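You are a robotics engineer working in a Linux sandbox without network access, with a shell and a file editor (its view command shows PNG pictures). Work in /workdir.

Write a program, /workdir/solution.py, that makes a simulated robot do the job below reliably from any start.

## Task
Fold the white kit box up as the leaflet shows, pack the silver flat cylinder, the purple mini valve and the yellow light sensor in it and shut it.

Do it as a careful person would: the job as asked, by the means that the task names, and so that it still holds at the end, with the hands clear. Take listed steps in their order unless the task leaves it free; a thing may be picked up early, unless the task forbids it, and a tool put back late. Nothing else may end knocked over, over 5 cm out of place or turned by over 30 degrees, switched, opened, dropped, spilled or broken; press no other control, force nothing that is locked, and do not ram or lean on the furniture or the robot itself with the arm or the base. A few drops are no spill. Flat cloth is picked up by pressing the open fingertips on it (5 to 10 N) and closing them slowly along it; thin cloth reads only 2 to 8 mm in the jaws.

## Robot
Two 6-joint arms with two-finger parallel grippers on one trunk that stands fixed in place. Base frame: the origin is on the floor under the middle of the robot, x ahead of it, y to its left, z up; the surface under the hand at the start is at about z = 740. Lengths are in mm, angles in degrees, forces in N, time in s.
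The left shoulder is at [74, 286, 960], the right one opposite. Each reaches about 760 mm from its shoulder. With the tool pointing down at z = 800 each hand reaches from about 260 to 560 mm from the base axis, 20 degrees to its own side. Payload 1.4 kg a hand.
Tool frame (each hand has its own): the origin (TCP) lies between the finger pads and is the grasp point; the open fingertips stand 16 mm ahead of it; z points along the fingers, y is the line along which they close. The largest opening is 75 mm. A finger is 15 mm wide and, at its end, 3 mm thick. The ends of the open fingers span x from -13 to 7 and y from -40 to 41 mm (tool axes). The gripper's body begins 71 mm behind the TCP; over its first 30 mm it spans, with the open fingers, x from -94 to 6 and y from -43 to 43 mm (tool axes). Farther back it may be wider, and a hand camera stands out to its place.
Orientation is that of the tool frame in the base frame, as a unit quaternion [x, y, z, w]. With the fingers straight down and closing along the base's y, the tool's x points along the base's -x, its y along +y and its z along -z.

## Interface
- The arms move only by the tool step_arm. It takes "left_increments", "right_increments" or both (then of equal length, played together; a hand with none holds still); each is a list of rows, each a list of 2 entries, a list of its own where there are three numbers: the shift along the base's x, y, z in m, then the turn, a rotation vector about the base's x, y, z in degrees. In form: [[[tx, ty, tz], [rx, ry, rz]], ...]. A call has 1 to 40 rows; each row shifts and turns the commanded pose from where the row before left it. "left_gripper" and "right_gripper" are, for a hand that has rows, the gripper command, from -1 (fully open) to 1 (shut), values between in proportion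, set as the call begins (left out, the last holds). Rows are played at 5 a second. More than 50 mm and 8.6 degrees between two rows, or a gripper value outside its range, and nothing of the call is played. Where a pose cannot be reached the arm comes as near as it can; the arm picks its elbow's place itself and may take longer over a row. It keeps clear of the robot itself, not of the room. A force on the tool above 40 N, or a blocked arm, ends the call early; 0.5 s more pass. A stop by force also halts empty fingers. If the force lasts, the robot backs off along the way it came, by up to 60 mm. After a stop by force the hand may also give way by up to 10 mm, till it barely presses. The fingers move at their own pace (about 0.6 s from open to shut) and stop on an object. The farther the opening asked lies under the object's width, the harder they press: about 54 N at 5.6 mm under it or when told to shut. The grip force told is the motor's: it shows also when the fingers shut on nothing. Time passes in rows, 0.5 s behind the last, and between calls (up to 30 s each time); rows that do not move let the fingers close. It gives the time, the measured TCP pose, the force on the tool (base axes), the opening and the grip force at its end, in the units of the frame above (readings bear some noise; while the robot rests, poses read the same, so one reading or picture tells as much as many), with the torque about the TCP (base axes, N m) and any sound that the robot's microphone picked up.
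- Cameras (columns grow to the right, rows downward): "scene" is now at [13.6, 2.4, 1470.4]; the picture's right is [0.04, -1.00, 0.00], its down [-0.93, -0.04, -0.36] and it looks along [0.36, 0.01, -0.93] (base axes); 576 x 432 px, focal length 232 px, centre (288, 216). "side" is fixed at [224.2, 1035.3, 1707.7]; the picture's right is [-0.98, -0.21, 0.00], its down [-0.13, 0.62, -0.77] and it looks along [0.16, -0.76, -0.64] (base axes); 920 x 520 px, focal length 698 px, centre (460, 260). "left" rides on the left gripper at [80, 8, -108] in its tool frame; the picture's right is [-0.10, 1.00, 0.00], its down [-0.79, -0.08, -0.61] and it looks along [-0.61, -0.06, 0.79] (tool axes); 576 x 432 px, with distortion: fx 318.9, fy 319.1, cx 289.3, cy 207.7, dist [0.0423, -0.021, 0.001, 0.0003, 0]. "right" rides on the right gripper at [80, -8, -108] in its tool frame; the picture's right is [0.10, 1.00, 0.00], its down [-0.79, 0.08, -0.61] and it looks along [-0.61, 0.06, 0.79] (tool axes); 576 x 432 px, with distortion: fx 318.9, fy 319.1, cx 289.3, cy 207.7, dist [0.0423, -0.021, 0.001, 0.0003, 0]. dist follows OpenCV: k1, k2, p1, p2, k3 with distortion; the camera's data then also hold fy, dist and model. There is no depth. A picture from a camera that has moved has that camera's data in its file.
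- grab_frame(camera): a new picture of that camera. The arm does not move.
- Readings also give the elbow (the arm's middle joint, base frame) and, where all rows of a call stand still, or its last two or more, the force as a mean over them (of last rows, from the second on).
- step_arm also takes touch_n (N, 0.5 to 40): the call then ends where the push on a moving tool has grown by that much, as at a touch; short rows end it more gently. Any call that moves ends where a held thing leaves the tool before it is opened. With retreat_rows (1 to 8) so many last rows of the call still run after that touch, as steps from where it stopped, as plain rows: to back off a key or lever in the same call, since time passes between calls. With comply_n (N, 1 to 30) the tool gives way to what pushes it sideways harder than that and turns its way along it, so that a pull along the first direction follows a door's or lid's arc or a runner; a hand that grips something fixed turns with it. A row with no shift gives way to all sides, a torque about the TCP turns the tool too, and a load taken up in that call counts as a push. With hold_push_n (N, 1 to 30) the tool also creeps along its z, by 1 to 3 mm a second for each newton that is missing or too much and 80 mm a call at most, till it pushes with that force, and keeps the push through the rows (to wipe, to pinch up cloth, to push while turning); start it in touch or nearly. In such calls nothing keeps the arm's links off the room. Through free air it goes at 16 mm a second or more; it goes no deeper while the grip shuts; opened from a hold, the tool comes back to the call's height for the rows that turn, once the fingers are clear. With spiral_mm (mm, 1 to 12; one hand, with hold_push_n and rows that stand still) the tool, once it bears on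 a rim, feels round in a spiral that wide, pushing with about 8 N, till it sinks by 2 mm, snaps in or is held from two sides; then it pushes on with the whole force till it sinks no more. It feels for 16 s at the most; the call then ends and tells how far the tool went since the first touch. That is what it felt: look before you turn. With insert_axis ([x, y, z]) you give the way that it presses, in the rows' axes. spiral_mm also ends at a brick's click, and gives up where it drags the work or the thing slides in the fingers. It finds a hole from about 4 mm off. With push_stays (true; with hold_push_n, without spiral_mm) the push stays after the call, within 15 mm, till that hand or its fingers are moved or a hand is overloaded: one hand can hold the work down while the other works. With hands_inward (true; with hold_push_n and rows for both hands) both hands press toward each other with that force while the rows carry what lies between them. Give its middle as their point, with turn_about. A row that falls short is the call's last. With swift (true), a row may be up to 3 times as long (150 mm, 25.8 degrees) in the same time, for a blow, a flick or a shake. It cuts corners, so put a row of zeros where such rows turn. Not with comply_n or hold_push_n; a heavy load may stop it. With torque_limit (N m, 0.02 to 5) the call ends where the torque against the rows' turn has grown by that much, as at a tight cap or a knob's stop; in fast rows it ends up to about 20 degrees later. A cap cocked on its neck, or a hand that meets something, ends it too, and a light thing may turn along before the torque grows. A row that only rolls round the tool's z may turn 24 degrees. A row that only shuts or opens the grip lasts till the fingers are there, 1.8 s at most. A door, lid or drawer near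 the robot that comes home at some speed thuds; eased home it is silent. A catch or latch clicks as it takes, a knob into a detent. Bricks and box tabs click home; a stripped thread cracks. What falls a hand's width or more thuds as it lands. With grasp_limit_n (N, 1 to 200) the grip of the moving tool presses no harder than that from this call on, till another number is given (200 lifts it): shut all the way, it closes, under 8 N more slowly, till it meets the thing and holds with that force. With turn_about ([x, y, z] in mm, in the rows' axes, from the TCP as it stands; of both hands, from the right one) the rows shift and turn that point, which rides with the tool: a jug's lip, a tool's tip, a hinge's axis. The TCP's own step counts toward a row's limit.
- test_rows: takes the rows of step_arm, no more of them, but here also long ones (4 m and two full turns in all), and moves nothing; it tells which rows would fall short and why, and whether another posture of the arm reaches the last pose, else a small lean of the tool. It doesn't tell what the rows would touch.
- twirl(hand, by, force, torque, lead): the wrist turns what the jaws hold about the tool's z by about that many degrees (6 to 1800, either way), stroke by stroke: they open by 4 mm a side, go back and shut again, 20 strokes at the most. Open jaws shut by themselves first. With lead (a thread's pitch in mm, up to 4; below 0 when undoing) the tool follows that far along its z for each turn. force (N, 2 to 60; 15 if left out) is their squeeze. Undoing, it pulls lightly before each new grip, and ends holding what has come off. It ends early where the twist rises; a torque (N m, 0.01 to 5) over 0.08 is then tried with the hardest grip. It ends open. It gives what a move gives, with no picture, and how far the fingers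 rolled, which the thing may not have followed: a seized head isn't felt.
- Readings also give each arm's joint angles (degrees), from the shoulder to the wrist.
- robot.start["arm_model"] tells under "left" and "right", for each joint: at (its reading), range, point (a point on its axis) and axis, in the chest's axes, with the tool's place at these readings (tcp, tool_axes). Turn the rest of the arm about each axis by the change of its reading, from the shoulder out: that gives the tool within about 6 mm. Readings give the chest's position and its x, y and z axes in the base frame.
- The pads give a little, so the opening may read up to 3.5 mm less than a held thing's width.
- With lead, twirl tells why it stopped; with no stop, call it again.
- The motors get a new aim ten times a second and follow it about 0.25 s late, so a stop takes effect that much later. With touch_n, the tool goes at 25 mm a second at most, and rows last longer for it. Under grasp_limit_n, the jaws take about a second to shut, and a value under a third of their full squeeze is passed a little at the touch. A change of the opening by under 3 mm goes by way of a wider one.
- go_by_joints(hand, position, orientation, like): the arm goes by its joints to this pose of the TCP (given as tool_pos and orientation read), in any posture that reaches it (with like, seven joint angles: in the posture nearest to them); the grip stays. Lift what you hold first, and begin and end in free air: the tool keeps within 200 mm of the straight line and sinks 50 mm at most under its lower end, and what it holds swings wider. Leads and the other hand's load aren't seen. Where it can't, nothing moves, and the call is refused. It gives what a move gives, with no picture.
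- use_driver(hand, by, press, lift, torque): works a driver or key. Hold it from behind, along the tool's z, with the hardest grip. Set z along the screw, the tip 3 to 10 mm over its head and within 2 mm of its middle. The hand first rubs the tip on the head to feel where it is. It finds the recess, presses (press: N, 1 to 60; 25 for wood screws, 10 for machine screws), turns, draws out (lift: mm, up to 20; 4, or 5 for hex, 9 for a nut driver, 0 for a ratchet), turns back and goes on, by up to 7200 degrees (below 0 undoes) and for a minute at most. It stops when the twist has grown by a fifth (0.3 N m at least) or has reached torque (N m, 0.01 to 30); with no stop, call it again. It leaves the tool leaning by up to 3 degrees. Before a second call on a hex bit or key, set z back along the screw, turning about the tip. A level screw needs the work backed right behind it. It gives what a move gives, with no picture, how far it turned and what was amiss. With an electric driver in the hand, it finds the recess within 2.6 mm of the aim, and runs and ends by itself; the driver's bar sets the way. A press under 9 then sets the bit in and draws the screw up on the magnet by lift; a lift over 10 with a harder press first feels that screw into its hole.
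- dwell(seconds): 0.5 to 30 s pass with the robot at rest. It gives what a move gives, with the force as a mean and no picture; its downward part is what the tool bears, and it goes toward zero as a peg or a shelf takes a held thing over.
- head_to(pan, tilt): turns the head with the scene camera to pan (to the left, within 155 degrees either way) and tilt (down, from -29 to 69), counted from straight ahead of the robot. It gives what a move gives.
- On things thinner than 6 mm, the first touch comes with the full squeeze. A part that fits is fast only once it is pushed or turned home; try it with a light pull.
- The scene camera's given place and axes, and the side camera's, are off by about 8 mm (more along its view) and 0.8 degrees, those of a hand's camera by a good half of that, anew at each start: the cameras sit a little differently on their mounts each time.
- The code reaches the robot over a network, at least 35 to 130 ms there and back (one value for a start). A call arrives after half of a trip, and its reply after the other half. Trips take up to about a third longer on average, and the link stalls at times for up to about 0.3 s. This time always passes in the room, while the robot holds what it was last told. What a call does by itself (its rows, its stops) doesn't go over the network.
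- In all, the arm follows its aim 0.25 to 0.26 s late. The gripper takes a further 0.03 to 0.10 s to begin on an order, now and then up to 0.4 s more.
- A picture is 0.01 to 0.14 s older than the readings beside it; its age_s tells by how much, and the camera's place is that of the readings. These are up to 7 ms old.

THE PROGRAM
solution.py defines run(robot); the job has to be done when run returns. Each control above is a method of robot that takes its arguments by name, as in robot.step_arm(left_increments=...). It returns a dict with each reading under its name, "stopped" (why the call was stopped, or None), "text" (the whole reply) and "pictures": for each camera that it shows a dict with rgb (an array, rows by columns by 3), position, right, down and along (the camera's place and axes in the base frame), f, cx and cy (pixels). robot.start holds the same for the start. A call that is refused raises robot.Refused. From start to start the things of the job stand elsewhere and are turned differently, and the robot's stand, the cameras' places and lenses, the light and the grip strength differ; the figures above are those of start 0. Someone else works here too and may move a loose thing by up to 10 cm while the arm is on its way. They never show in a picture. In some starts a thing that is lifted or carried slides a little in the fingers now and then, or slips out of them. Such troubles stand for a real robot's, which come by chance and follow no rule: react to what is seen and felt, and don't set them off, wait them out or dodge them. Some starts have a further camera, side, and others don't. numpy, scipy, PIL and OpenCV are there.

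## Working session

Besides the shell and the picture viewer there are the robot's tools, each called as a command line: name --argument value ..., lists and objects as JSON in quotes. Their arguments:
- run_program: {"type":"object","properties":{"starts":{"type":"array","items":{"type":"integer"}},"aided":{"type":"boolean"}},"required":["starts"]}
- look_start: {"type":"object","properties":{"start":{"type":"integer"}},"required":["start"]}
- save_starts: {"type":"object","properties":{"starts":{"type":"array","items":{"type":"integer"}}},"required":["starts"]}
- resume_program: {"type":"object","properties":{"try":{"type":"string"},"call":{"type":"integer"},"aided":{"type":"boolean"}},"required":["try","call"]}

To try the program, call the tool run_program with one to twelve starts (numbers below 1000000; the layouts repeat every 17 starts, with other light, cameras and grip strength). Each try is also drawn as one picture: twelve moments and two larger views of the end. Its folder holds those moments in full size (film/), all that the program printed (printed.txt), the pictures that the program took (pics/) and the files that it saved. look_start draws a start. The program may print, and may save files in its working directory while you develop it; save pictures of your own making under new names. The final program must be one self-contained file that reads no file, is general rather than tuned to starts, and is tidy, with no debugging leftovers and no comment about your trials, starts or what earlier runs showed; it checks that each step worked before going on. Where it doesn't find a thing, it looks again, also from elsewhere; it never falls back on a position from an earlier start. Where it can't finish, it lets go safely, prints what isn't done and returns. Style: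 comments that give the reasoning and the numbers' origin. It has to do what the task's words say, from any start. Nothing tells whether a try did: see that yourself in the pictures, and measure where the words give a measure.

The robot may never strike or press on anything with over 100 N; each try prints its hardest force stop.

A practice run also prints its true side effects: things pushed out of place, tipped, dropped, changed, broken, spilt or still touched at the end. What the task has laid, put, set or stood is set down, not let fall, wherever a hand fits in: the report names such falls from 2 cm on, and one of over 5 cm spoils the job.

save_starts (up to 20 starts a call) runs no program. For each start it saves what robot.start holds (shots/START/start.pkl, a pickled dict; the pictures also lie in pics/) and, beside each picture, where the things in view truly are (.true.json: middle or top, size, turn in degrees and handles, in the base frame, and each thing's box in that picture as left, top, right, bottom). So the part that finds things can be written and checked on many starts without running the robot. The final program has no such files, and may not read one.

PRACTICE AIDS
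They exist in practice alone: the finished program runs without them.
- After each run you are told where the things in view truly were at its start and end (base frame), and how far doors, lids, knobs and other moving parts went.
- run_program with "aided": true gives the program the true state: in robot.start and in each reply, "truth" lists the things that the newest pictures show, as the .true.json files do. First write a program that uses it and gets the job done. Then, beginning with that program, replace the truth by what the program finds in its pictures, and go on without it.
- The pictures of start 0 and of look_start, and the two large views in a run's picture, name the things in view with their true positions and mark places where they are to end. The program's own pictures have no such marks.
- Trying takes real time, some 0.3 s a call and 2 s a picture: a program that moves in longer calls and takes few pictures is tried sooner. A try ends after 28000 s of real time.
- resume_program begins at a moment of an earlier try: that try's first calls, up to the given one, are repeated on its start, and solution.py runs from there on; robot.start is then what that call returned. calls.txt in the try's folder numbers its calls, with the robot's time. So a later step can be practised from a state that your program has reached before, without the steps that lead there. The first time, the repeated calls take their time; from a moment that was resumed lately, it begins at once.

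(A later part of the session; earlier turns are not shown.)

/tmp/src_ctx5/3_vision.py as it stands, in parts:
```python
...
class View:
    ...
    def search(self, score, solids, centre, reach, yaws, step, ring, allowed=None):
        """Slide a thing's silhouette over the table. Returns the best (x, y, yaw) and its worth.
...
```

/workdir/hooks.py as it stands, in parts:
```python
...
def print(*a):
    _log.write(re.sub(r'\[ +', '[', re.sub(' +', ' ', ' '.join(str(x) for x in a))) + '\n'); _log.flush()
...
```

```bash
cd /workdir && for s in 58 60; do echo == $s; awk -v a=16 -v b=16 '/^STEP/{on=($2>=a && $2<=b)} on' runs/066_start$s/log.txt | cut -c1-190 | head -52; done
```

```text
== 58
STEP 16 roll_front call 316
 317 roll_front/look_at_front:1780 r[-10 -166 129] e[0 -1 -1] F[0 0 0] g55 
 318 LOOK right d [1.2 -0.5 -0. ] err [2.2 2.3 -0.2] front=40(42) inner=1(1) top=43(42) 184/217 
 319 roll_front/travel:1795 r[-10 -142 107] e[0 -1 -2] F[0 0 -1] g55 
 320 roll_front:1796 r[-12 -140 73] e[-2 -1 -2] F[0 0 -1] g55 
 321 roll_front:1797 r[-12 -49 71] e[-2 -3 -4] F[0 1 -3] g55 inner=4 top=60 front=90 front_ear+=95
 322 roll_front:1799 r[-12 -41 45] e[-2 -2 -5] F[0 -1 -4] g55 top=90 inner=10 front_ear+=97 side+=90
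 323 roll_front:1805 r[-12 -85 32] e[-2 0 -3] F[0 0 -6] g44 inner=22 top=97 front=88 front_ear-=91 front_ear+=92
 324 roll_front:1805 r[-12 -85 29] e[-2 0 9] F[0 0 -17] g33 inner=36 front=91 NOTE ['stopped in row 4 (right hand): the held thing left the tool; the commanded pose is now the measured one']
 325 roll_front:1805 r[-12 -88 3] e[-2 -3 -7] F[0 0 -4] g30 inner=66 front=89 top=92 front_ear+=90
 326 roll_front:1809 r[-10 -88 7] e[0 -3 -3] F[0 1 2] g9 box=(370,-99,6,3,'tilt',1) inner=109 top=71 back=1 side+=88
 327 roll_front:1810 r[-11 -87 10] e[-1 1 -2] F[0 0 1] g30 box=(371,-108,6,3,'tilt',1) inner=84 top=69 front_ear-=89
 328 roll_front:1818 r[-11 -85 25] e[-1 -5 1] F[0 1 1] g18 box=(371,-107,6,6,'tilt',3) inner=90 top=75 back=3
 329 roll_front:1819 r[-11 -84 26] e[-1 -4 2] F[1 1 3] g20 box=(371,-107,6,3,'tilt',1) top=72 back=1
 330 roll_front:1819 r[-11 -85 23] e[-1 -5 -1] F[0 2 0] g20 box=(371,-106,6,2)
 331 roll_front:1819 r[-12 -85 24] e[-2 -5 0] F[0 2 0] g20 box=(371,-106,6,2,'tilt',1) inner=88
 332 roll_front:1820 r[-11 -86 24] e[-1 -6 0] F[0 2 0] g16 inner=92 top=75 front_ear-=92 front_ear+=92
 333 roll_front:1822 r[-12 -86 20] e[-2 -6 6] F[0 2 -19] g16 box=(371,-106,6,1) front=91
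 334 roll_front:1823 r[-11 -87 21] e[1 -1 1] F[0 0 0] g15 box=(371,-106,6,3,'tilt',1) inner=94 front_ear-=90 front_ear+=90
 335 roll_front:1818 r[-12 -84 25] e[-2 -4 1] F[0 1 2] g23 box=(371,-107,6,2) inner=83 top=72 front=88
 336 roll_front:1819 r[-12 -86 25] e[-2 -6 1] F[0 3 0] g23 box=(371,-107,6,1) NOTE ['stopped in row 2 (right hand): the held thing left the tool; the commanded pose is now the measured one']
Beginning the step anew: stopped in row 2 (right hand): the held thing left the tool; the commanded pose is now the measured one.
 337 let_go:2141 r[-12 -83 25] e[0 0 0] F[0 0 0] g39 inner=74 top=70
 338 let_go:2143 r[-13 -84 79] e[-2 -1 -2] F[0 0 2] g39 box=(372,-108,6,1) inner=58 top=55 front=52 front_ear+=88 side+=84
 339 let_go/park:2144 l[1 61 126] e[0 3 -4] F[0 0 1] g0 
 341 let_go/park:2144 l[-195 692 230] e[0 -1 0] F[0 0 1] g75 
 342 let_go/park:2144 r[-12 -83 128] e[-2 0 -2] F[0 0 2] g39 
 344 let_go/park:2144 r[-313 -445 226] e[-2 7 -4] F[0 -1 5] g75 
STEP 16 roll_front call 345
 346 roll_front/pin_for_front:1779 r[0 -191 131] e[0 -1 1] F[0 0 0] g75 
 347 roll_front/pin_for_front:1779 l[1 66 88] e[1 4 -2] F[0 -1 -2] g0 
 348 roll_front/pin_for_front:1779 l[-1 65 12] e[-1 3 -2] F[0 0 0] g0 
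 349 roll_front/pin_for_front:1779 l[2 63 13] e[2 1 -1] F[0 -2 -3] g0 
 350 roll_front/pin_for_front:1779 l[0 63 14] e[0 1 0] F[-1 0 1] g0 
 351 roll_front/pin_for_front:1779 l[-1 61 4] e[-1 -1 1] F[0 0 -24] g0 
 352 roll_front/look_at_front:1780 r[-11 -165 129] e[-1 0 -1] F[0 0 -1] g57 
 353 LOOK right d [1.7 -0.3 0.3] err [0.2 0.5 -0.3] front=53(52) inner=23(58) top=58(55) 111/117 
 354 roll_front/travel:1795 r[-11 -95 119] e[-1 1 -1] F[0 0 1] g54 
 355 roll_front:1796 r[-11 -95 82] e[-1 -1 -1] F[0 0 -1] g54 
 356 roll_front:1797 r[-12 -60 45] e[-2 -21 -4] F[0 4 -3] g55 top=60 front=40 front_ear+=81
 357 roll_front:1799 r[-12 -57 41] e[-2 -18 -8] F[0 2 -3] g55 inner=56 front=45 front_ear+=86
 358 roll_front:1805 r[-13 -116 39] e[-3 -31 4] F[-1 6 -7] g45 inner=51 top=69 front=36 front_ear+=81 side+=87
 359 roll_front:1805 r[-13 -120 13] e[-3 -35 -7] F[0 6 -6] g33 inner=74 front=0 top=87 front_ear+=87 side+=84
 360 roll_front:1805 r[-13 -119 13] e[-3 -34 3] F[-1 5 -13] g33 
 361 roll_front:1809 r[-13 -133 38] e[-3 -48 28] F[-1 8 -13] g2 inner=62 top=42
 362 roll_front:1810 r[-11 -101 24] e[-1 -13 12] F[0 2 1] g30 inner=74 front=5 top=73
 363 roll_front:1818 r[-10 -91 28] e[0 -11 4] F[0 2 0] g20 inner=76 front=16 top=76 front_ear+=90 side-=87
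 364 roll_front:1819 r[-10 -90 26] e[0 -10 2] F[0 3 -1] g20 inner=79 top=79 front_ear-=93 front_ear+=92
 365 roll_front:1819 r[-11 -81 23] e[-1 -1 -1] F[0 2 -2] g20 inner=83 top=82 front_ear+=94
 366 roll_front:1819 r[-11 -80 24] e[-1 0 0] F[0 1 -1] g20 top=80
 367 roll_front:1820 r[-11 -79 25] e[-1 1 1] F[0 1 0] g0 front=20 front_ear-=96 front_ear+=96
 368 roll_front:1826 r[-11 -75 25] e[-1 5 1] F[0 0 -1] g24 front=12 front_ear-=93 top=78 front_ear+=92
== 60
STEP 16 roll_front call 321
 322 roll_front/look_at_front:1780 r[-14 -166 130] e[-4 -1 0] F[1 0 1] g55 
 323 LOOK right d [0.1 0.1 -0. ] err [-0.2 0.1 -0.4] front=43(44) inner=0(1) top=42(40) 179/216 
 324 roll_front/travel:1795 r[-12 -140 109] e[-2 -1 -2] F[0 0 -1] g55 
 325 roll_front:1796 r[-12 -138 75] e[-2 -1 -1] F[0 0 -2] g55 
 326 roll_front:1797 r[-13 -49 74] e[-3 -2 -2] F[0 2 -3] g55 box=(369,-69,0,1) inner=3 top=58 front=88
 327 roll_front:1799 r[-13 -39 46] e[-3 0 -3] F[0 -1 -5] g55 top=89 inner=10 front_ear+=94 side-=89 side+=89
 328 roll_front:1805 r[-13 -85 32] e[-3 0 -3] F[0 0 -4] g44 inner=21 top=98 front_ear-=90 front_ear+=90
 329 roll_front:1805 r[-14 -85 24] e[-4 0 4] F[0 0 -13] g32 inner=45 front=90 NOTE ['stopped in row 5 (right hand): the held thing left the tool; the commanded pose is now the measured one']
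 330 roll_front:1805 r[-12 -83 3] e[-2 2 -7] F[0 -1 -4] g30 inner=56
 331 roll_front:1809 r[-10 -86 7] e[0 -1 -3] F[0 0 1] g9 box=(369,-70,0,3,'tilt',1) inner=110 top=71
 332 roll_front:1810 r[-12 -85 10] e[-2 3 -2] F[0 -1 1] g30 box=(369,-79,0,3,'tilt',1) inner=84 front=87 top=69
 333 roll_front:1818 r[-12 -83 24] e[-2 -3 0] F[0 1 -1] g18 box=(369,-78,0,10,'tilt',6) inner=93 front=89 top=76 back=6
 334 roll_front:1819 r[-10 -84 27] e[0 -4 3] F[0 1 -1] g20 box=(370,-79,0,6,'tilt',3) inner=87 back=3
 335 roll_front:1819 r[-11 -84 24] e[-1 -4 0] F[-1 2 -5] g20 box=(370,-78,0,5,'tilt',2) NOTE ['stopped in row 2 (right hand): the held thing left the tool; the commanded pose is now the meas
Beginning the step anew: stopped in row 2 (right hand): the held thing left the tool; the commanded pose is now the measured one.
 336 let_go:2141 r[-11 -82 24] e[0 0 0] F[0 0 0] g36 box=(370,-83,0,1) inner=73 top=68 front=86 back=0
 337 let_go:2143 r[-10 -85 79] e[1 -3 0] F[0 1 1] g36 box=(371,-83,1,2) inner=57 top=55 front=52 front_ear-=88 front_ear+=88 side-=87 side+=86
 338 let_go/park:2144 l[0 62 127] e[-1 0 -3] F[0 1 2] g0 box=(371,-83,1,1)
 340 let_go/park:2144 l[-262 643 231] e[1 0 1] F[0 0 0] g75 
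 341 let_go/park:2144 r[-9 -84 130] e[1 -3 0] F[0 0 1] g36 
 343 let_go/park:2144 r[-259 -509 231] e[-3 0 1] F[1 0 0] g75 
STEP 16 roll_front call 344
 345 roll_front/pin_for_front:1779 r[-2 -190 127] e[-2 0 -3] F[0 0 0] g75 
 346 roll_front/pin_for_front:1779 l[0 65 89] e[0 3 -1] F[0 -1 -1] g0 
 347 roll_front/pin_for_front:1779 l[0 65 13] e[0 3 -1] F[0 -1 -2] g0 
 348 roll_front/pin_for_front:1779 l[1 62 13] e[1 0 -1] F[0 -1 -1] g0 
 349 roll_front/pin_for_front:1779 l[0 64 3] e[0 2 0] F[0 -1 -24] g0 
 350 roll_front/look_at_front:1780 r[-10 -164 129] e[0 1 -1] F[0 0 0] g55 
 351 LOOK right d [0.8 -0.2 0.4] err [-1.8 -0.7 -0.3] front=59(52) inner=22(57) top=58(55) 123/134 
 352 roll_front/travel:1795 r[-9 -88 118] e[1 -1 -2] F[0 0 0] g55 
 353 roll_front:1796 r[-11 -86 83] e[-1 -1 -1] F[0 0 -1] g55 
 354 roll_front:1797 r[-11 -58 47] e[-1 -19 -3] F[0 3 -3] g55 top=61 front=43 front_ear+=82
 355 roll_front:1799 r[-11 -57 40] e[-1 -18 -9] F[0 1 -2] g55 front_ear+=84
 356 roll_front:1805 r[-12 -116 39] e[-2 -31 4] F[-1 5 -7] g45 inner=51 top=70 front=36 front_ear+=82
 357 roll_front:1805 r[-12 -123 14] e[-2 -38 -6] F[-1 6 -7] g31 inner=67 front=0 top=85 front_ear+=85
 358 roll_front:1805 r[-12 -123 14] e[-2 -38 4] F[-2 5 -13] g31 
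 359 roll_front:1809 r[-12 -135 31] e[-2 -50 21] F[-1 8 -11] g2 inner=55 top=47
 360 roll_front:1810 r[-11 -104 22] e[-1 -16 10] F[0 2 0] g30 inner=74 front=7 top=76
 361 roll_front:1818 r[-11 -95 27] e[-1 -15 3] F[0 2 0] g20 front=12 front_ear+=88
 362 roll_front:1819 r[-11 -87 26] e[-1 -7 2] F[0 2 -1] g20 inner=79 front=16 top=79 front_ear-=93 front_ear+=93
 363 roll_front:1819 r[-12 -82 23] e[-2 -2 -1] F[0 2 0] g20 inner=82 top=82 front_ear-=95 front_ear+=95
 364 roll_front:1819 r[-12 -79 24] e[-2 1 0] F[2 0 2] g20 
 365 roll_front:1820 r[-8 -81 24] e[2 -1 0] F[1 1 3] g0 box=(371,-84,1,1) front=19 top=80
 366 roll_front:1826 r[-7 -77 25] e[3 3 1] F[1 0 2] g24 box=(372,-84,1,1) front=12 top=78 front_ear-=93 front_ear+=92
 367 roll_front/rise:1827 r[-11 -81 99] e[-1 -1 -1] F[0 0 1] g24 inner=57 top=55 front=19
FAILED 16 roll_front
STEP 16 roll_front call 367
 368 roll_front/look_at_front:1780 r[-9 -81 115] e[0 -1 0] F[0 0 2] g24 
 369 roll_front/look_at_front:1780 r[-9 -165 129] e[1 0 -1] F[0 0 1] g55 
 370 LOOK right d [1.4 -2.4 -0.3] err [-1.4 -2.1 -0.7] front=53(19) inner=21(57) top=57(55) 94/138 
 371 roll_front/travel:1795 r[-13 -97 119] e[-3 -1 -2] F[0 0 0] g55 
```

```bash
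cd /workdir && for s in 53 51; do echo == $s; awk -v a=16 -v b=16 '/^STEP/{on=($2>=a && $2<=b)} on' runs/066_start$s/log.txt | cut -c1-190 | head -48; done
```

```text
== 53
STEP 16 roll_front call 336
 337 roll_front/look_at_front:1780 r[-15 -165 131] e[-5 0 1] F[1 0 0] g55 
 338 LOOK right d [0.1 -0.7 -0.2] err [-0.5 0.4 -0.8] front=44(45) inner=-0(1) top=41(40) 171/210 
 339 roll_front/travel:1795 r[-13 -139 114] e[-3 -1 1] F[0 1 -2] g55 
 340 roll_front:1796 r[-14 -136 79] e[-4 0 2] F[0 0 -2] g55 
 341 roll_front:1797 r[-13 -50 77] e[-3 -2 0] F[1 2 -3] g55 inner=3 top=56 front=87
 342 roll_front:1799 r[-15 -39 49] e[-5 0 -1] F[0 -1 -4] g55 top=86 inner=10 side+=88
 343 roll_front:1805 r[-13 -89 48] e[-3 -4 13] F[0 1 -15] g44 top=92 front=82 front_ear-=89 front_ear+=89 side-=89
 344 roll_front:1805 r[-14 -88 46] e[-4 -3 26] F[1 1 -24] g30 inner=7 front=86
 345 roll_front:1805 r[-13 -87 47] e[-3 -2 37] F[1 1 -30] g30 
 346 roll_front:1809 r[-12 -85 50] e[-2 0 40] F[2 2 -21] g0 top=85 inner=1 front=91 front_ear-=92 front_ear+=92
 347 roll_front:1810 r[-13 -98 51] e[-3 -10 39] F[1 3 -20] g30 top=87
 348 roll_front:1818 r[-13 -88 51] e[-3 -8 27] F[1 2 -11] g20 top=83
 349 roll_front:1819 r[-13 -88 50] e[-3 -8 26] F[0 4 -19] g20 top=85
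 350 roll_front:1819 r[-13 -88 49] e[-3 -8 25] F[1 6 -31] g20 top=90
 351 roll_front:1819 r[-17 -89 43] e[-7 -9 19] F[2 7 -37] g20 top=92 side+=90
 352 roll_front:1820 r[-10 -87 55] e[0 -7 31] F[2 8 -50] g16 top=83 NOTE ['stopped in row 1 (right hand): the force on the tool passed its limit at 40 N (the readings are from after the stop
Beginning the step anew: stopped in row 1 (right hand): the force on the tool passed its limit at 40 N (the readings are from after the stop); the commanded pose is now the measured one.
 353 let_go:2141 r[-13 -95 52] e[0 -9 1] F[0 2 -3] g32 top=81 side+=88
 354 let_go:2143 r[-15 -87 93] e[-3 -2 -13] F[0 -1 8] g32 top=54 front=52 side-=87 side+=86
 355 let_go/park:2144 l[-11 68 117] e[-7 5 -13] F[0 1 5] g0 
 357 let_go/park:2144 l[-288 639 230] e[0 -1 0] F[0 0 1] g75 
 358 let_go/park:2144 r[-14 -86 119] e[-2 -1 -11] F[0 0 8] g32 
 360 let_go/park:2144 r[-272 -517 234] e[-1 -5 4] F[0 0 -3] g75 
STEP 16 roll_front call 361
 362 roll_front/pin_for_front:1779 r[-2 -193 128] e[-2 -3 -2] F[0 1 -1] g75 
 363 roll_front/pin_for_front:1779 l[0 63 88] e[0 1 -2] F[0 0 0] g0 
 364 roll_front/pin_for_front:1779 l[0 64 12] e[0 2 -2] F[0 -1 -1] g0 
 365 roll_front/pin_for_front:1779 l[4 61 16] e[4 -1 2] F[0 -1 -1] g0 
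 366 roll_front/pin_for_front:1779 l[-1 63 12] e[-1 1 -2] F[-1 0 2] g0 
 367 roll_front/pin_for_front:1779 l[1 62 13] e[1 0 -1] F[0 0 2] g0 
 368 roll_front/pin_for_front:1779 l[2 63 5] e[2 1 2] F[-1 0 -23] g0 
 369 roll_front/look_at_front:1780 r[-11 -167 130] e[-1 -2 0] F[0 1 -2] g57 
 370 LOOK right d [0.9 1. 0.2] err [-0.5 0.9 -0.6] front=52(52) inner=7(1) top=47(54) 156/164 
 371 roll_front/travel:1795 r[-11 -118 121] e[-1 -2 -1] F[0 1 -2] g56 
 372 roll_front:1796 r[-11 -115 86] e[-1 -1 -1] F[0 0 -2] g56 
 373 roll_front:1797 r[-12 -45 63] e[-2 -3 -5] F[0 1 -1] g56 inner=4 top=74 front=86
 374 roll_front:1799 r[-13 -42 45] e[-3 -3 -4] F[0 -1 -5] g56 top=94 inner=9 side-=90 side+=90
 375 roll_front:1805 r[-14 -87 35] e[-4 -2 0] F[0 0 -6] g44 inner=28 top=90 front_ear-=90 front_ear+=90
 376 roll_front:1805 r[-14 -85 9] e[-4 0 -11] F[0 -1 -3] g30 inner=54 front=90 top=98
 377 roll_front:1805 r[-15 -84 2] e[-5 1 -8] F[0 -1 -5] g30 inner=56
 378 roll_front:1809 r[-15 -85 5] e[-5 0 -5] F[1 0 2] g9 inner=111 top=70 side+=88
 379 roll_front:1810 r[-11 -86 10] e[-1 2 -2] F[0 0 1] g30 inner=106
 380 roll_front:1818 r[-12 -80 23] e[-2 0 -1] F[0 0 3] g20 
 381 roll_front:1819 r[-9 -79 25] e[1 1 1] F[0 0 0] g20 
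 382 roll_front:1820 r[-9 -79 25] e[1 1 1] F[0 0 -1] g9 inner=110 side-=88
 383 roll_front:1822 r[-9 -80 6] e[1 0 -8] F[0 0 -12] g10 inner=97 top=84 NOTE ['heard: click, click']
 384 roll_front:1823 r[-9 -79 6] e[0 1 -1] F[0 0 -1] g9 
== 51
STEP 16 roll_front call 293
 294 roll_front/look_at_front:1780 r[-12 -166 131] e[-2 -1 1] F[0 0 -1] g55 
 295 LOOK right d [0.9 -0.3 -0.1] err [1.6 2.3 0.3] front=44(45) inner=-1(1) top=41(39) 162/195 
 296 roll_front/travel:1795 r[-11 -141 112] e[-1 -2 0] F[0 1 -2] g55 
 297 roll_front:1796 r[-11 -139 77] e[-1 -2 0] F[0 1 -3] g55 
 298 roll_front:1797 r[-12 -50 77] e[-2 -2 0] F[1 2 -5] g55 inner=3 top=54 front=88
 299 roll_front:1799 r[-13 -38 48] e[-3 1 -1] F[0 -1 -5] g55 top=86 inner=10 front_ear-=92 front_ear+=96 side+=89
 300 roll_front:1805 r[-13 -85 36] e[-3 0 1] F[0 0 -7] g44 inner=24 top=93 front=86 front_ear-=90 front_ear+=92 side-=90 side+=91
 301 roll_front:1805 r[-13 -84 10] e[-3 1 -10] F[0 0 -5] g30 inner=54 front=90 top=98
 302 roll_front:1805 r[-13 -84 3] e[-3 1 -7] F[0 -1 -5] g30 inner=56 front_ear+=90
 303 roll_front:1809 r[-12 -85 5] e[-2 0 -5] F[0 0 1] g8 inner=107 top=73 side-=88 side+=88
 304 roll_front:1810 r[-9 -87 11] e[1 1 -1] F[0 0 0] g30 inner=102 top=77
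 305 roll_front:1818 r[-10 -81 25] e[0 -1 1] F[0 0 0] g20 
 306 roll_front:1820 r[-11 -79 26] e[-1 1 2] F[1 0 3] g9 
 307 roll_front:1822 r[-12 -78 24] e[-2 2 10] F[0 0 -23] g9 top=79
 308 roll_front:1823 r[-11 -78 26] e[1 0 1] F[0 0 1] g9 
 309 roll_front:1818 r[-10 -80 26] e[0 0 2] F[1 0 1] g20 inner=100
 310 roll_front:1819 r[-12 -82 25] e[-2 -2 1] F[0 0 -3] g20 
 311 roll_front:1819 r[-10 -80 24] e[0 0 0] F[-1 0 -5] g20 
 312 roll_front:1820 r[-11 -78 24] e[-1 2 0] F[-1 0 -5] g9 NOTE ['heard: click, click']
 313 roll_front:1822 r[-11 -79 22] e[-1 1 8] F[0 1 -26] g9 
 314 roll_front:1823 r[-10 -79 24] e[1 1 2] F[0 0 -1] g9 
 315 roll_front:1826 r[-11 -80 24] e[0 0 2] F[0 0 3] g24 
 316 roll_front/rise:1827 r[-11 -81 101] e[0 -1 1] F[0 1 0] g24 
DONE 16 roll_front
```

```bash
cd /workdir && for d in runs/065_* runs/066_*; do echo "== ${d#runs/}: $(awk -v a=16 -v b=16 '/^STEP/{on=($2>=a && $2<=b); if(on) k++} on&&k==1' $d/log.txt | grep "roll_front:" | tail -n +3 | python3 -c "
import sys,re
o=[]
for l in sys.stdin:
    m=re.search(r':(\d+) r\[(-?\d+) (-?\d+) (-?\d+)\].*F\[-?\d+ (-?\d+) (-?\d+)\] g(\d+)',l)
    a=''.join(f' {k[0]}{v}' for k,v in re.findall(r'\b(inner|top|front)=(\d+)',l))
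    t=re.search(r\"tilt',(\d+)\",l)
    if a or 'click' in l or len(o)<6: o.append(f'{m[3]},{m[4]} F{m[6]} g{m[7]}{a}'+(' T'+t[1] if t else '')+(' CLICK' if 'click' in l else '')+(' SLIP' if 'held thing' in l else ''))
print(' | '.join(o[:10]))
")"; done
```

```text
== 065_start26: -39,46 F-3 g55 t88 i10 | -85,33 F-6 g44 i20 t98 | -84,7 F-4 g30 i56 | -84,3 F-5 g30 | -85,5 F1 g8 i110 t70 | -85,11 F0 g30 i108 | -80,24 F-21 g9 t74 i106 | -80,25 F1 g20 t76 i103 | -80,7 F-17 g10 i95 t86 CLICK
== 065_start28: 
== 065_start29: -40,46 F-6 g55 t90 i10 f89 | -86,32 F-6 g44 i22 t97 | -82,27 F-15 g33 i39 SLIP | -86,4 F-5 g30 i66 t91 | -87,8 F0 g9 i109 t71 T1 | -88,14 F-1 g30 i102 t77 | -81,23 F-2 g9 t79 | -82,22 F-22 g9 i100 CLICK
== 065_start30: -39,46 F-4 g55 t88 i10 | -88,36 F-6 g44 i24 t92 f86 | -84,11 F-4 g30 i53 f90 t98 | -85,3 F-5 g30 i56 | -86,5 F1 g8 i109 t71 | -87,10 F2 g29 i102 t78 | -79,24 F2 g20 i100 | -79,24 F0 g9 t80 | -80,22 F-24 g9 CLICK
== 065_start32: -37,47 F-2 g55 t88 i10 | -85,35 F-5 g44 i18 t98 | -83,7 F-2 g32 i54 | -83,6 F-8 g33 t96 SLIP | -86,5 F3 g8 f90 i109 t72 | -89,9 F1 g30 i102 t76 | -80,25 F2 g9 t79 | -82,25 F-1 g20 i100 | -81,22 F2 g9 CLICK
== 065_start35: -39,44 F-2 g55 t94 i10 | -84,33 F-6 g44 i20 t98 f88 | -82,28 F-15 g33 i38 f90 SLIP | -83,4 F-5 g30 i56 | -86,10 F-2 g8 i109 t71 T1 | -87,15 F-2 g30 i106 | -81,4 F-10 g8 i102 t78 | -81,25 F-27 g9 t80 i100 CLICK
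== 065_start36: -41,45 F-3 g55 t92 i9 | -87,34 F-7 g44 t98 i20 | -84,2 F0 g30 i57 | -84,2 F-7 g30 | -84,5 F1 g9 f90 i109 t72 | -87,8 F3 g30 t70 | -78,6 F-11 g9 i97 t83 CLICK
== 065_start37: -42,44 F-3 g55 t90 i10 | -88,32 F-6 g44 i21 t98 | -87,8 F-4 g30 i54 | -86,3 F-5 g30 | -85,5 F1 g8 i110 t70 | -87,10 F2 g29 i108 | -80,23 F4 g9 i110 | -81,10 F-14 g9 i98 t83 CLICK
== 065_start42: -40,46 F-6 g55 t90 i9 f89 | -87,33 F-6 g44 t98 i22 | -83,3 F-3 g30 i56 | -83,3 F-9 g30 | -84,5 F0 g8 i109 t71 | -86,8 F1 g30 | -79,25 F1 g9 t73 i107 | -78,28 F-3 g20 i105 | -79,21 F-1 g20 t75 | -79,19 F-26 g9 i100 t81 CLICK
== 065_start44: -39,47 F-6 g55 t88 i10 | -87,35 F-6 g44 i18 t98 | -85,11 F-5 g30 i53 f91 | -85,3 F-4 g30 i55 | -85,6 F1 g9 i109 t71 | -87,12 F0 g30 | -79,22 F-22 g9 i101 t80 | -79,23 F1 g9 CLICK | -79,22 F4 g24 i99
== 065_start48: -40,47 F-5 g55 t87 i10 | -87,34 F-5 g44 t97 i18 | -86,7 F-4 g28 i58 | -85,2 F-4 g30 i60 t95 | -86,5 F1 g8 i110 t70 | -87,10 F1 g30 i108 | -79,23 F4 g9 t73 | -80,20 F-21 g9 i106 | -79,23 F3 g20 i104 t75 | -80,24 F3 g9 t77
== 065_start50: -38,47 F-1 g55 t90 i10 f87 | -85,36 F-7 g44 i30 f85 | -82,6 F0 g30 i56 f90 t97 | -87,4 F-5 g30 i69 t91 | -83,4 F5 g8 i110 t70 | -87,12 F0 g30 i106 | -78,4 F-9 g9 i102 t78 | -81,25 F1 g20 i100 | -78,25 F-25 g9 t81 CLICK
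== 066_start51: -38,48 F-5 g55 t86 i10 | -85,36 F-7 g44 i24 t93 f86 | -84,10 F-5 g30 i54 f90 t98 | -84,3 F-5 g30 i56 | -85,5 F1 g8 i107 t73 | -87,11 F0 g30 i102 t77 | -78,24 F-23 g9 t79 | -80,26 F1 g20 i100 | -78,24 F-5 g9 CLICK
== 066_start52: -38,47 F-3 g55 t89 i10 | -86,36 F-7 g44 i28 f85 | -83,11 F-4 g30 i54 f90 t98 | -83,3 F-5 g30 i56 | -84,4 F3 g8 i106 t74 | -86,12 F0 g30 i102 t77 | -77,24 F-1 g9 t80 i100 | -78,24 F-21 g9 CLICK
== 066_start53: -39,49 F-4 g55 t86 i10 | -89,48 F-15 g44 t92 f82 | -88,46 F-24 g30 i7 f86 | -87,47 F-30 g30 | -85,50 F-21 g0 t85 i1 f91 | -98,51 F-20 g30 t87 | -88,51 F-11 g20 t83 | -88,50 F-19 g20 t85 | -88,49 F-31 g20 t90 | -89,43 F-37 g20 t92
== 066_start54: -41,44 F-5 g55 t91 i10 | -87,33 F-8 g44 i20 t97 | -87,8 F-6 g30 i55 f91 | -87,2 F-6 g30 | -87,5 F-2 g9 i109 t71 | -87,8 F1 g29 | -81,23 F0 g9 i107 t73 | -80,24 F-3 g20 t70 | -82,22 F-2 g9 i109 | -82,18 F-24 g9 i101 t80
== 066_start55: -40,46 F-3 g55 t87 i10 | -89,34 F-4 g44 t98 i19 | -87,13 F-6 g30 i52 | -86,3 F-4 g30 i55 | -86,6 F0 g8 i109 t72 | -88,12 F0 g30 t70 | -80,24 F3 g9 t72 | -80,26 F1 g20 t74 i105 | -80,24 F2 g9 t76 | -82,20 F-23 g9 i99 t81 CLICK
== 066_start56: -41,46 F-5 g55 t91 i10 | -86,34 F-5 g44 i30 f86 | -85,10 F-5 g30 i55 f90 t98 | -84,3 F-4 g30 | -85,5 F1 g9 i109 t72 | -86,10 F2 g29 i102 t76 | -81,24 F2 g20 t78 | -80,22 F-20 g9 t81 i100 CLICK | -80,24 F5 g24 i98
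== 066_start57: -40,43 F-3 g55 t94 i10 f88 | -84,32 F-6 g44 i30 t92 | -83,4 F-2 g30 i60 t94 | -83,2 F-4 g30 | -84,4 F2 g8 f90 i109 t71 | -87,8 F2 g30 | -79,25 F5 g9 t73 | -78,22 F-17 g9 i106 | -79,25 F3 g20 t75 i104 | -80,22 F-24 g9 t80 i100 CLICK
== 066_start58: -41,45 F-4 g55 t90 i10 | -85,32 F-6 g44 i22 t97 f88 | -85,29 F-17 g33 i36 f91 SLIP | -88,3 F-4 g30 i66 f89 t92 | -88,7 F2 g9 i109 t71 T1 | -87,10 F1 g30 i84 t69 T1 | -85,25 F1 g18 i90 t75 T3 | -84,26 F3 g20 t72 T1 | -85,24 F0 g20 i88 T1 | -86,24 F0 g16 i92 t75
== 066_start59: -38,46 F-4 g55 t87 i10 | -88,34 F-4 g44 i19 t98 | -85,12 F-5 g30 i53 | -85,3 F-5 g30 i55 | -85,5 F3 g8 i110 t70 | -86,10 F1 g29 | -79,24 F4 g20 i108 | -80,23 F-21 g9 t72 | -80,26 F2 g20 t70 | -81,23 F-23 g9 t72
== 066_start60: -39,46 F-5 g55 t89 i10 | -85,32 F-4 g44 i21 t98 | -85,24 F-13 g32 i45 f90 SLIP | -83,3 F-4 g30 i56 | -86,7 F1 g9 i110 t71 T1 | -85,10 F1 g30 i84 f87 t69 T1 | -83,24 F-1 g18 i93 f89 t76 T6 | -84,27 F-1 g20 i87 T3
== 066_start61: -40,46 F-5 g55 t92 i9 | -89,35 F-7 g44 t98 i21 | -83,11 F-6 g30 i54 | -83,3 F-5 g30 i56 | -84,6 F0 g9 f90 i110 t70 | -85,10 F1 g30 i108 | -76,24 F-2 g9 i110 | -78,21 F-25 g9 i100 t81 CLICK
== 066_start62: -39,43 F-2 g55 t91 i10 f91 | -85,32 F-4 g44 i20 t98 f89 | -86,10 F-5 g30 i54 f91 | -85,3 F-5 g30 | -84,4 F2 g9 i109 t71 | -86,10 F2 g30 | -81,4 F-11 g9 i96 t84 CLICK
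```

```bash
cd /workdir && awk -v a=24 -v b=24 '/^STEP/{on=($2>=a && $2<=b)} on' runs/066_start57/log.txt | grep -v "park:" | cut -c1-190 | head -75; ./sm 066_start57 2 | head -5 | cut -c1-300
```

```text
STEP 24 pack['silver flat cylinder'] call 478
 479 pack/locate:1468 r[0 1 195] e[0 1 -3] F[0 0 1] g75 
 480 pack/locate:1468 r[-415 -366 229] e[0 6 -1] F[0 -1 2] g75 
 481 PART silver flat cylinder [228. 386. 243.] (227, 378, -116, 9)
 482 pack/set_aside:1488 l[-17 541 55] e[0 1 0] F[1 1 1] g75 
 483 PART silver flat cylinder [230. 387. 243.] (227, 378, -116, 9)
 484 pack/set_aside:1488 l[-36 519 32] e[-2 -1 0] F[0 -1 -1] g60 
 485 pack/set_aside:1488 l[-33 520 33] e[1 0 1] F[0 -1 -2] g60 
 486 pack/set_aside:1488 l[-40 518 5] e[-6 -3 5] F[1 0 -4] g60 
 487 pack/set_aside:1488 l[-35 520 11] e[-1 -1 1] F[0 -1 -1] g60 
 488 pack/set_aside:1488 l[-36 519 12] e[-2 -1 2] F[-1 -1 -1] g36 cylinder=(227,378,-116,10)
 489 pack/set_aside:1488 l[-34 519 28] e[0 -1 -2] F[0 -1 0] g36 cylinder=(229,379,-116,26,'tilt',1)
 490 pack/set_aside:1488 l[-71 513 195] e[3 1 -2] F[1 1 3] g36 cylinder=(196,364,-117,194,'tilt',2)
 491 pack/set_aside:1488 l[24 539 53] e[1 1 -2] F[-3 -1 -3] g36 cylinder=(276,417,-151,51,'tilt',1)
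 492 pack/set_aside:1488 l[24 540 30] e[1 1 -2] F[0 0 0] g36 cylinder=(276,417,-151,29,'tilt',1)
 493 pack/set_aside:1488 l[27 540 29] e[4 2 -4] F[-1 0 0] g36 cylinder=(279,419,-151,27,'tilt',1)
 494 pack/set_aside:1488 l[21 539 31] e[-2 0 -2] F[1 0 2] g36 cylinder=(274,416,-151,28)
 495 pack/set_aside:1488 l[25 539 33] e[2 1 1] F[0 0 1] g36 cylinder=(277,418,-151,30,'tilt',1)
 496 pack/set_aside:1488 l[23 540 11] e[0 1 7] F[-1 0 -5] g36 cylinder=(276,417,-151,10)
 497 pack/set_aside:1488 l[24 541 10] e[1 3 -1] F[2 0 2] g46 cylinder=(276,417,-151,9)
 498 pack/set_aside:1488 l[23 540 60] e[0 2 0] F[0 0 -1] g46 
FAILED 24 pack['silver flat cylinder']
STEP 24 pack['silver flat cylinder'] call 498
 499 pack/locate:1468 l[24 540 147] e[1 1 -1] F[0 0 0] g46 
 500 pack/locate:1468 l[-98 737 231] e[0 1 1] F[0 0 -1] g75 
 501 PART silver flat cylinder [279. 420. 30.] (276, 417, -151, 9)
 502 pack/set_aside:1488 l[29 541 54] e[-3 0 -1] F[0 0 1] g75 
 503 PART silver flat cylinder [281. 422. 207.] (276, 417, -151, 9)
 504 pack/set_aside:1488 l[21 541 32] e[-3 1 0] F[0 0 0] g60 
 505 pack/set_aside:1488 l[24 541 31] e[-1 1 -1] F[1 0 2] g60 
 506 pack/set_aside:1488 l[22 540 3] e[-2 0 3] F[0 0 -5] g60 
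 507 pack/set_aside:1488 l[22 539 6] e[-3 -1 -1] F[1 0 2] g60 
 508 pack/set_aside:1488 l[23 539 7] e[-2 -1 0] F[1 0 3] g36 cylinder=(276,417,-152,10)
 509 pack/set_aside:1488 l[26 539 26] e[2 -1 -1] F[0 0 1] g36 cylinder=(279,419,-152,28,'tilt',1)
 510 pack/set_aside:1488 l[26 539 196] e[1 -1 -2] F[0 0 1] g36 cylinder=(280,419,-152,199)
 511 pack/set_aside:1488 l[22 538 52] e[-1 0 -3] F[0 0 2] g36 cylinder=(277,416,-151,56,'tilt',1)
 512 pack/set_aside:1488 l[22 539 30] e[-1 1 -2] F[0 0 1] g36 cylinder=(277,416,-151,34,'tilt',1)
 513 pack/set_aside:1488 l[23 539 32] e[0 1 0] F[1 0 3] g36 cylinder=(277,416,-151,35,'tilt',1)
 514 pack/set_aside:1488 l[20 539 6] e[-3 0 1] F[0 0 -5] g36 cylinder=(274,415,-150,9)
 515 pack/set_aside:1488 l[19 538 5] e[-4 0 -1] F[0 0 0] g46 
 516 pack/set_aside:1488 l[23 539 60] e[0 0 0] F[0 0 1] g46 
FAILED 24 pack['silver flat cylinder']
STEP 24 pack['silver flat cylinder'] call 516
 517 pack/locate:1468 l[23 537 199] e[0 -2 1] F[0 0 0] g46 
 518 pack/locate:1468 l[-97 735 229] e[1 0 -1] F[0 0 1] g74 
 519 PART silver flat cylinder [279. 419. 210.] (274, 415, -150, 9)
 520 pack/set_aside:1488 l[30 540 53] e[-1 0 -2] F[0 0 -1] g74 
 521 PART silver flat cylinder [280. 420. 210.] (274, 415, -150, 9)
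 522 pack/set_aside:1488 l[22 539 31] e[-1 1 -1] F[0 0 -1] g60 
 523 pack/set_aside:1488 l[20 539 3] e[-3 1 3] F[0 0 -6] g60 
 524 pack/set_aside:1488 l[21 538 7] e[-2 0 0] F[1 0 1] g60 
 525 pack/set_aside:1488 l[21 538 8] e[-2 0 0] F[1 0 3] g36 cylinder=(275,416,-150,10)
 526 pack/set_aside:1488 l[26 540 26] e[3 1 -1] F[0 0 0] g36 cylinder=(279,418,-150,28,'tilt',1)
 527 pack/set_aside:1488 l[24 539 197] e[1 0 -1] F[0 0 0] g36 cylinder=(279,418,-150,199,'tilt',1)
 528 pack/set_aside:1488 l[13 537 65] e[-10 -1 11] F[0 0 -8] g0 cylinder=(274,405,-154,18,'tilt',90) NOTE ['heard: thud', 'stopped in row 11 (left hand): the held thing left the tool; the co
Beginning the step anew: stopped in row 11 (left hand): the held thing left the tool; the commanded pose is now the measured one.
 529 let_go:2141 l[13 537 65] e[-1 0 1] F[0 0 -1] g16 
 530 let_go:2143 l[27 540 123] e[1 0 5] F[-1 0 -4] g16 
STEP 24 pack['silver flat cylinder'] call 535
 536 PART silver flat cylinder None (274, 405, -154, 18, 'tilt', 90)
 539 PART silver flat cylinder None (274, 405, -154, 18, 'tilt', 90)
 542 PART silver flat cylinder None (274, 405, -154, 18, 'tilt', 90)
 545 PART silver flat cylinder None (274, 405, -154, 18, 'tilt', 90)
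 548 PART silver flat cylinder None (274, 405, -154, 18, 'tilt', 90)
 551 PART silver flat cylinder None (274, 405, -154, 18, 'tilt', 90)
 554 PART silver flat cylinder None (274, 405, -154, 18, 'tilt', 90)
 557 PART silver flat cylinder None (274, 405, -154, 18, 'tilt', 90)
 560 PART silver flat cylinder None (274, 405, -154, 18, 'tilt', 90)
 563 PART silver flat cylinder None (274, 405, -154, 18, 'tilt', 90)
Beginning the step anew: the silver flat cylinder is not in sight.
STEP 24 pack['silver flat cylinder'] call 566
 567 PART silver flat cylinder None (274, 405, -154, 18, 'tilt', 90)
 570 PART silver flat cylinder None (274, 405, -154, 18, 'tilt', 90)
 573 PART silver flat cylinder None (274, 405, -154, 18, 'tilt', 90)
 576 PART silver flat cylinder None (274, 405, -154, 18, 'tilt', 90)
== 066_start57
2 clear_the_way@24 v25(-5,0,-2) s25(-10,-6,-1) c25(2,9,-1) v27(-2,5,1) FAILED
2 clear_the_way@42 v45(-5,-2,-4) s45(-10,-6,-1) c45(2,8,-1)
3 slide@45 FAILED
3 slide@64
```

```bash
cd /workdir && awk -v a=25 -v b=25 '/^STEP/{on=($2>=a && $2<=b)} on' runs/066_start59/log.txt | grep -v "park:\|pin:" | cut -c1-170 | head -105
```

```text
STEP 25 shut call 470
 471 shut/shut:2312 l[-70 75 203] e[2 0 -2] F[0 0 -2] g74 
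 472 shut/shut:2312 l[-102 731 232] e[3 -3 2] F[-1 0 -2] g74 
 474 LOOK scene d [0.7 0.4 0.1] err [-0.5 -2.7 0. ] back=22(None) flap=52(None) lid=21(None) 384/594 
 475 shut/shut:2312 r[-15 -73 87] e[-5 1 -3] F[0 0 1] g0 
 476 shut/shut:2312 r[-13 -75 61] e[-3 -1 -1] F[0 1 0] g0 
 477 shut/shut:2312 r[-13 -75 59] e[-3 -1 -3] F[0 1 0] g0 
 478 shut/shut:2312 r[-11 -75 60] e[-1 -1 -2] F[0 0 1] g0 
 479 shut/shut:2312 r[-8 -76 64] e[2 -2 2] F[0 0 1] g0 
 480 shut/shut:2312 r[-11 -74 54] e[-1 0 3] F[0 0 -10] g0 
 481 shut/shut:2312 l[10 328 167] e[0 0 -4] F[-1 1 1] g0 
 482 shut/shut:2312 l[13 220 80] e[3 0 1] F[0 -1 0] g0 
 483 shut/shut:2312 l[9 221 78] e[-1 1 -2] F[0 -1 -1] g0 
 484 shut/shut:2312 l[15 220 81] e[5 -1 2] F[0 -1 -1] g0 
 485 shut/shut:2312 l[9 221 79] e[-1 1 0] F[0 -1 -1] g0 
 486 shut/shut:2312 l[12 48 127] e[2 -6 8] F[0 -2 -3] g0 lid=26 back=90
 487 shut/shut:2312 l[13 16 101] e[3 -5 3] F[0 -2 -3] g0 lid=54
 488 shut/shut:2312 r[-11 -131 121] e[-1 3 0] F[-1 -1 0] g0 
 489 shut/shut:2312 l[12 10 91] e[2 -5 1] F[0 -2 -4] g0 lid=62
 490 shut/shut:2312 r[-2 -103 160] e[-2 2 0] F[0 0 2] g60 
 491 shut/shut:2312 r[-2 -101 126] e[-2 0 1] F[0 0 0] g60 
 492 shut/shut:2312 r[-3 -100 123] e[-3 1 -2] F[0 0 0] g60 
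 493 shut/shut:2312 r[-2 -101 123] e[-2 0 -2] F[0 0 1] g60 
 494 shut/shut:2312 r[0 -101 124] e[0 0 -1] F[0 0 2] g60 
 495 shut/shut:2312 r[-4 -97 100] e[-4 2 -2] F[0 0 0] g60 lid=65
 496 shut/shut:2312 l[0 121 89] e[0 1 -1] F[0 0 1] g0 
 497 shut/shut:2312 l[0 122 48] e[0 2 -2] F[0 -1 -2] g50 
 498 shut/shut:2312 l[1 98 16] e[1 2 0] F[1 -2 -3] g50 
 499 shut/shut:2312 l[4 93 19] e[4 -3 3] F[1 -4 -6] g50 
 500 shut/shut:2312 l[-3 99 13] e[-3 3 -3] F[0 0 -1] g50 
 501 shut/shut:2312 l[3 96 18] e[3 0 2] F[0 -1 -2] g50 
 502 shut/shut:2312 l[2 86 12] e[2 -2 1] F[1 -2 -2] g50 
 503 shut/shut:2312 l[3 86 13] e[3 -2 2] F[1 -2 -2] g50 
 504 shut/shut:2312 l[0 89 11] e[0 1 0] F[1 -2 -2] g50 
 505 shut/shut:2312 l[0 89 9] e[0 1 2] F[0 -5 -20] g50 
 506 shut/shut:2312 r[-4 -82 89] e[-4 2 0] F[0 1 -1] g60 box=(412,-97,16,1) cylinder=(369,-103,107,12) back=86 lid=73
 507 shut/shut:2312 r[-4 -53 82] e[-4 7 -2] F[0 8 -1] g61 box=(413,-97,16,1) valve=(451,-83,106,12) sensor=(416,-87,105,12) flap=115 back_ear-=89
 508 shut/shut:2312 r[-4 -57 62] e[-4 6 3] F[0 9 -2] g61 box=(413,-96,16,1) cylinder=(369,-102,107,12) sensor=(415,-86,105,12) lid=80
 509 shut/shut:2312 r[-3 7 68] e[1 5 -4] F[-1 -2 2] g75 box=(412,-96,16,1) valve=(451,-82,106,12) back=88 flap=98
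 510 shut/shut:2312 r[-4 10 71] e[0 8 -1] F[0 -1 -1] g75 flap=91 lid=77
 511 shut/shut:2312 r[-4 11 70] e[0 8 19] F[0 0 -14] g75 back=86 flap=89 lid=79
 512 shut/shut:2312 r[-4 10 71] e[0 7 20] F[0 0 -19] g75 
 513 shut/shut:2312 r[-4 10 71] e[0 7 20] F[1 0 -21] g75 valve=(451,-83,106,12)
 514 shut/shut:2312 r[-4 9 70] e[0 6 19] F[0 0 -24] g75 
 515 shut/shut:2312 r[-5 6 120] e[-1 4 0] F[0 0 1] g75 flap=68 lid=57 wing+=89
 516 shut/shut:2312 l[3 87 120] e[3 -1 0] F[0 -1 -1] g50 box=(414,-100,16,1) cylinder=(371,-106,107,12) valve=(452,-86,106,12) sensor=(417,-90,105,12) flap=66 back=82
 517 shut/shut:2312 l[4 92 132] e[4 1 2] F[0 -1 -1] g50 
 518 shut/shut:2312 l[-102 731 232] e[2 -3 2] F[0 0 -1] g74 
 519 shut/shut:2312 r[-5 -30 129] e[-2 5 -1] F[0 0 3] g75 
 520 shut/shut:2312 r[-425 -369 234] e[-2 4 4] F[0 0 -2] g75 valve=(452,-87,106,12)
 522 LOOK scene d [2. -1.7 0.3] err [0.4 -2.4 0.3] back=47(None) flap=66(None) lid=48(None) 237/448 
FAILED 25 shut
STEP 25 shut call 522
 524 LOOK scene d [0.3 -0.4 0.1] err [0.7 -2.8 0.4] back=46(None) flap=66(None) lid=46(None) 250/453 
 525 shut/shut:2312 r[-16 -73 88] e[-6 1 -2] F[0 0 1] g0 lid=44
 526 shut/shut:2312 r[-13 -73 63] e[-3 1 1] F[0 0 0] g0 back=48
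 527 shut/shut:2312 r[-14 -74 60] e[-4 0 -2] F[0 0 1] g0 
 528 shut/shut:2312 r[-10 -75 61] e[0 -1 -1] F[0 0 1] g0 
 529 shut/shut:2312 r[-10 -73 53] e[0 1 2] F[0 -1 -10] g0 
 530 shut/shut:2312 l[11 222 275] e[1 -1 1] F[0 1 1] g0 inner=97
 531 shut/shut:2312 l[10 130 146] e[0 0 -1] F[1 -1 0] g0 
 532 shut/shut:2312 l[10 49 124] e[0 -5 4] F[0 -1 -1] g0 lid=57 back=68
 533 shut/shut:2312 l[10 16 98] e[0 -5 0] F[0 -1 -2] g0 lid=65 back=83
 534 shut/shut:2312 r[-12 -130 121] e[-2 4 0] F[0 -1 1] g0 
 535 shut/shut:2312 l[10 12 88] e[0 -2 -2] F[0 -1 -2] g0 lid=71
 536 shut/shut:2312 r[-3 -103 161] e[-3 2 1] F[0 0 1] g60 
 537 shut/shut:2312 r[-1 -99 126] e[-1 2 1] F[0 0 0] g60 
 538 shut/shut:2312 r[-3 -100 121] e[-3 1 -4] F[0 0 0] g60 
 539 shut/shut:2312 r[1 -102 127] e[1 -1 2] F[0 0 2] g60 
 540 shut/shut:2312 r[-3 -99 126] e[-3 2 1] F[0 0 1] g60 
 541 shut/shut:2312 r[-4 -98 101] e[-4 1 -1] F[0 0 -1] g60 back=85
 542 shut/shut:2312 l[-1 120 89] e[-1 0 -1] F[0 0 2] g0 
 543 shut/shut:2312 l[1 122 49] e[1 2 -1] F[1 -2 -3] g50 
 544 shut/shut:2312 l[2 98 16] e[2 2 0] F[1 -3 -4] g50 
 545 shut/shut:2312 l[1 94 17] e[1 -2 1] F[0 0 0] g50 
 546 shut/shut:2312 l[-1 97 15] e[-1 1 -1] F[0 1 2] g50 
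 547 shut/shut:2312 l[1 91 12] e[1 3 1] F[1 -3 -4] g50 
 548 shut/shut:2312 l[-1 89 10] e[-1 1 -1] F[0 -2 -2] g50 
 549 shut/shut:2312 l[1 90 9] e[1 2 -2] F[1 -2 -3] g50 
 550 shut/shut:2312 l[-1 88 10] e[-1 0 -1] F[0 0 0] g50 
 551 shut/shut:2312 l[0 89 9] e[0 1 2] F[0 -4 -18] g50 
 552 shut/shut:2312 r[-3 -80 87] e[-3 4 -2] F[0 0 0] g60 lid=74
 553 shut/shut:2312 r[-4 -53 83] e[-4 7 -1] F[0 8 -1] g61 box=(414,-100,17,1) valve=(452,-86,106,12) flap=116 lid=72
 554 shut/shut:2312 r[-3 -58 61] e[-3 6 3] F[0 9 -2] g61 box=(414,-99,17,1) cylinder=(371,-105,107,12) valve=(452,-85,106,12) sensor=(417,-89,105,12) lid=80
 555 shut/shut:2312 r[-3 7 68] e[0 5 -4] F[0 -2 1] g75 back=89 flap=101
 556 shut/shut:2312 r[-4 10 73] e[-1 8 1] F[0 -1 -2] g75 flap=95 lid=74
 557 shut/shut:2312 r[-3 7 71] e[0 6 20] F[0 0 -13] g75 flap=92 lid=76
 558 shut/shut:2312 r[-4 8 70] e[-1 6 19] F[1 0 -15] g75 
 559 shut/shut:2312 r[-4 8 70] e[-1 7 19] F[0 0 -21] g75 
 560 shut/shut:2312 r[-5 8 70] e[-1 7 19] F[0 0 -23] g75 
 561 shut/shut:2312 r[-7 7 119] e[-3 6 -1] F[0 -1 2] g75 flap=68 back=86 lid=54
 562 shut/shut:2312 l[3 87 120] e[3 -1 0] F[0 0 -1] g50 box=(416,-104,17,1) cylinder=(373,-110,107,12) valve=(454,-90,106,12) sensor=(419,-94,105,12) lid=56 back=83
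 563 shut/shut:2312 l[4 91 133] e[4 -1 3] F[0 -1 0] g50 
 564 shut/shut:2312 l[-100 735 233] e[1 -3 3] F[0 0 0] g75 
 565 shut/shut:2312 r[-5 -30 128] e[-3 5 -2] F[1 0 4] g75 
 566 shut/shut:2312 r[-429 -364 231] e[-2 4 1] F[0 0 1] g75 box=(416,-105,16,1) valve=(454,-91,106,12)
 568 LOOK scene d [1.8 -4.4 -0.2] err [0.6 -2.2 0.3] back=47(None) flap=69(None) lid=47(None) 248/449 
FAILED 25 shut
STEP 25 shut call 568
 570 LOOK scene d [0.1 0.3 0.3] err [0.7 -1.9 0.6] back=46(None) flap=71(None) lid=46(None) 259/452 
 571 shut/shut:2312 r[-16 -73 88] e[-6 1 -2] F[0 0 1] g0 lid=45
 572 shut/shut:2312 r[-13 -74 62] e[-3 0 0] F[0 0 1] g0 back=48
 573 shut/shut:2312 r[-15 -73 58] e[-5 1 -4] F[0 1 1] g0 
 574 shut/shut:2312 r[-9 -73 61] e[1 1 -1] F[0 -1 2] g0 
 575 shut/shut:2312 r[-12 -72 53] e[-2 2 2] F[0 -1 -9] g0 
```

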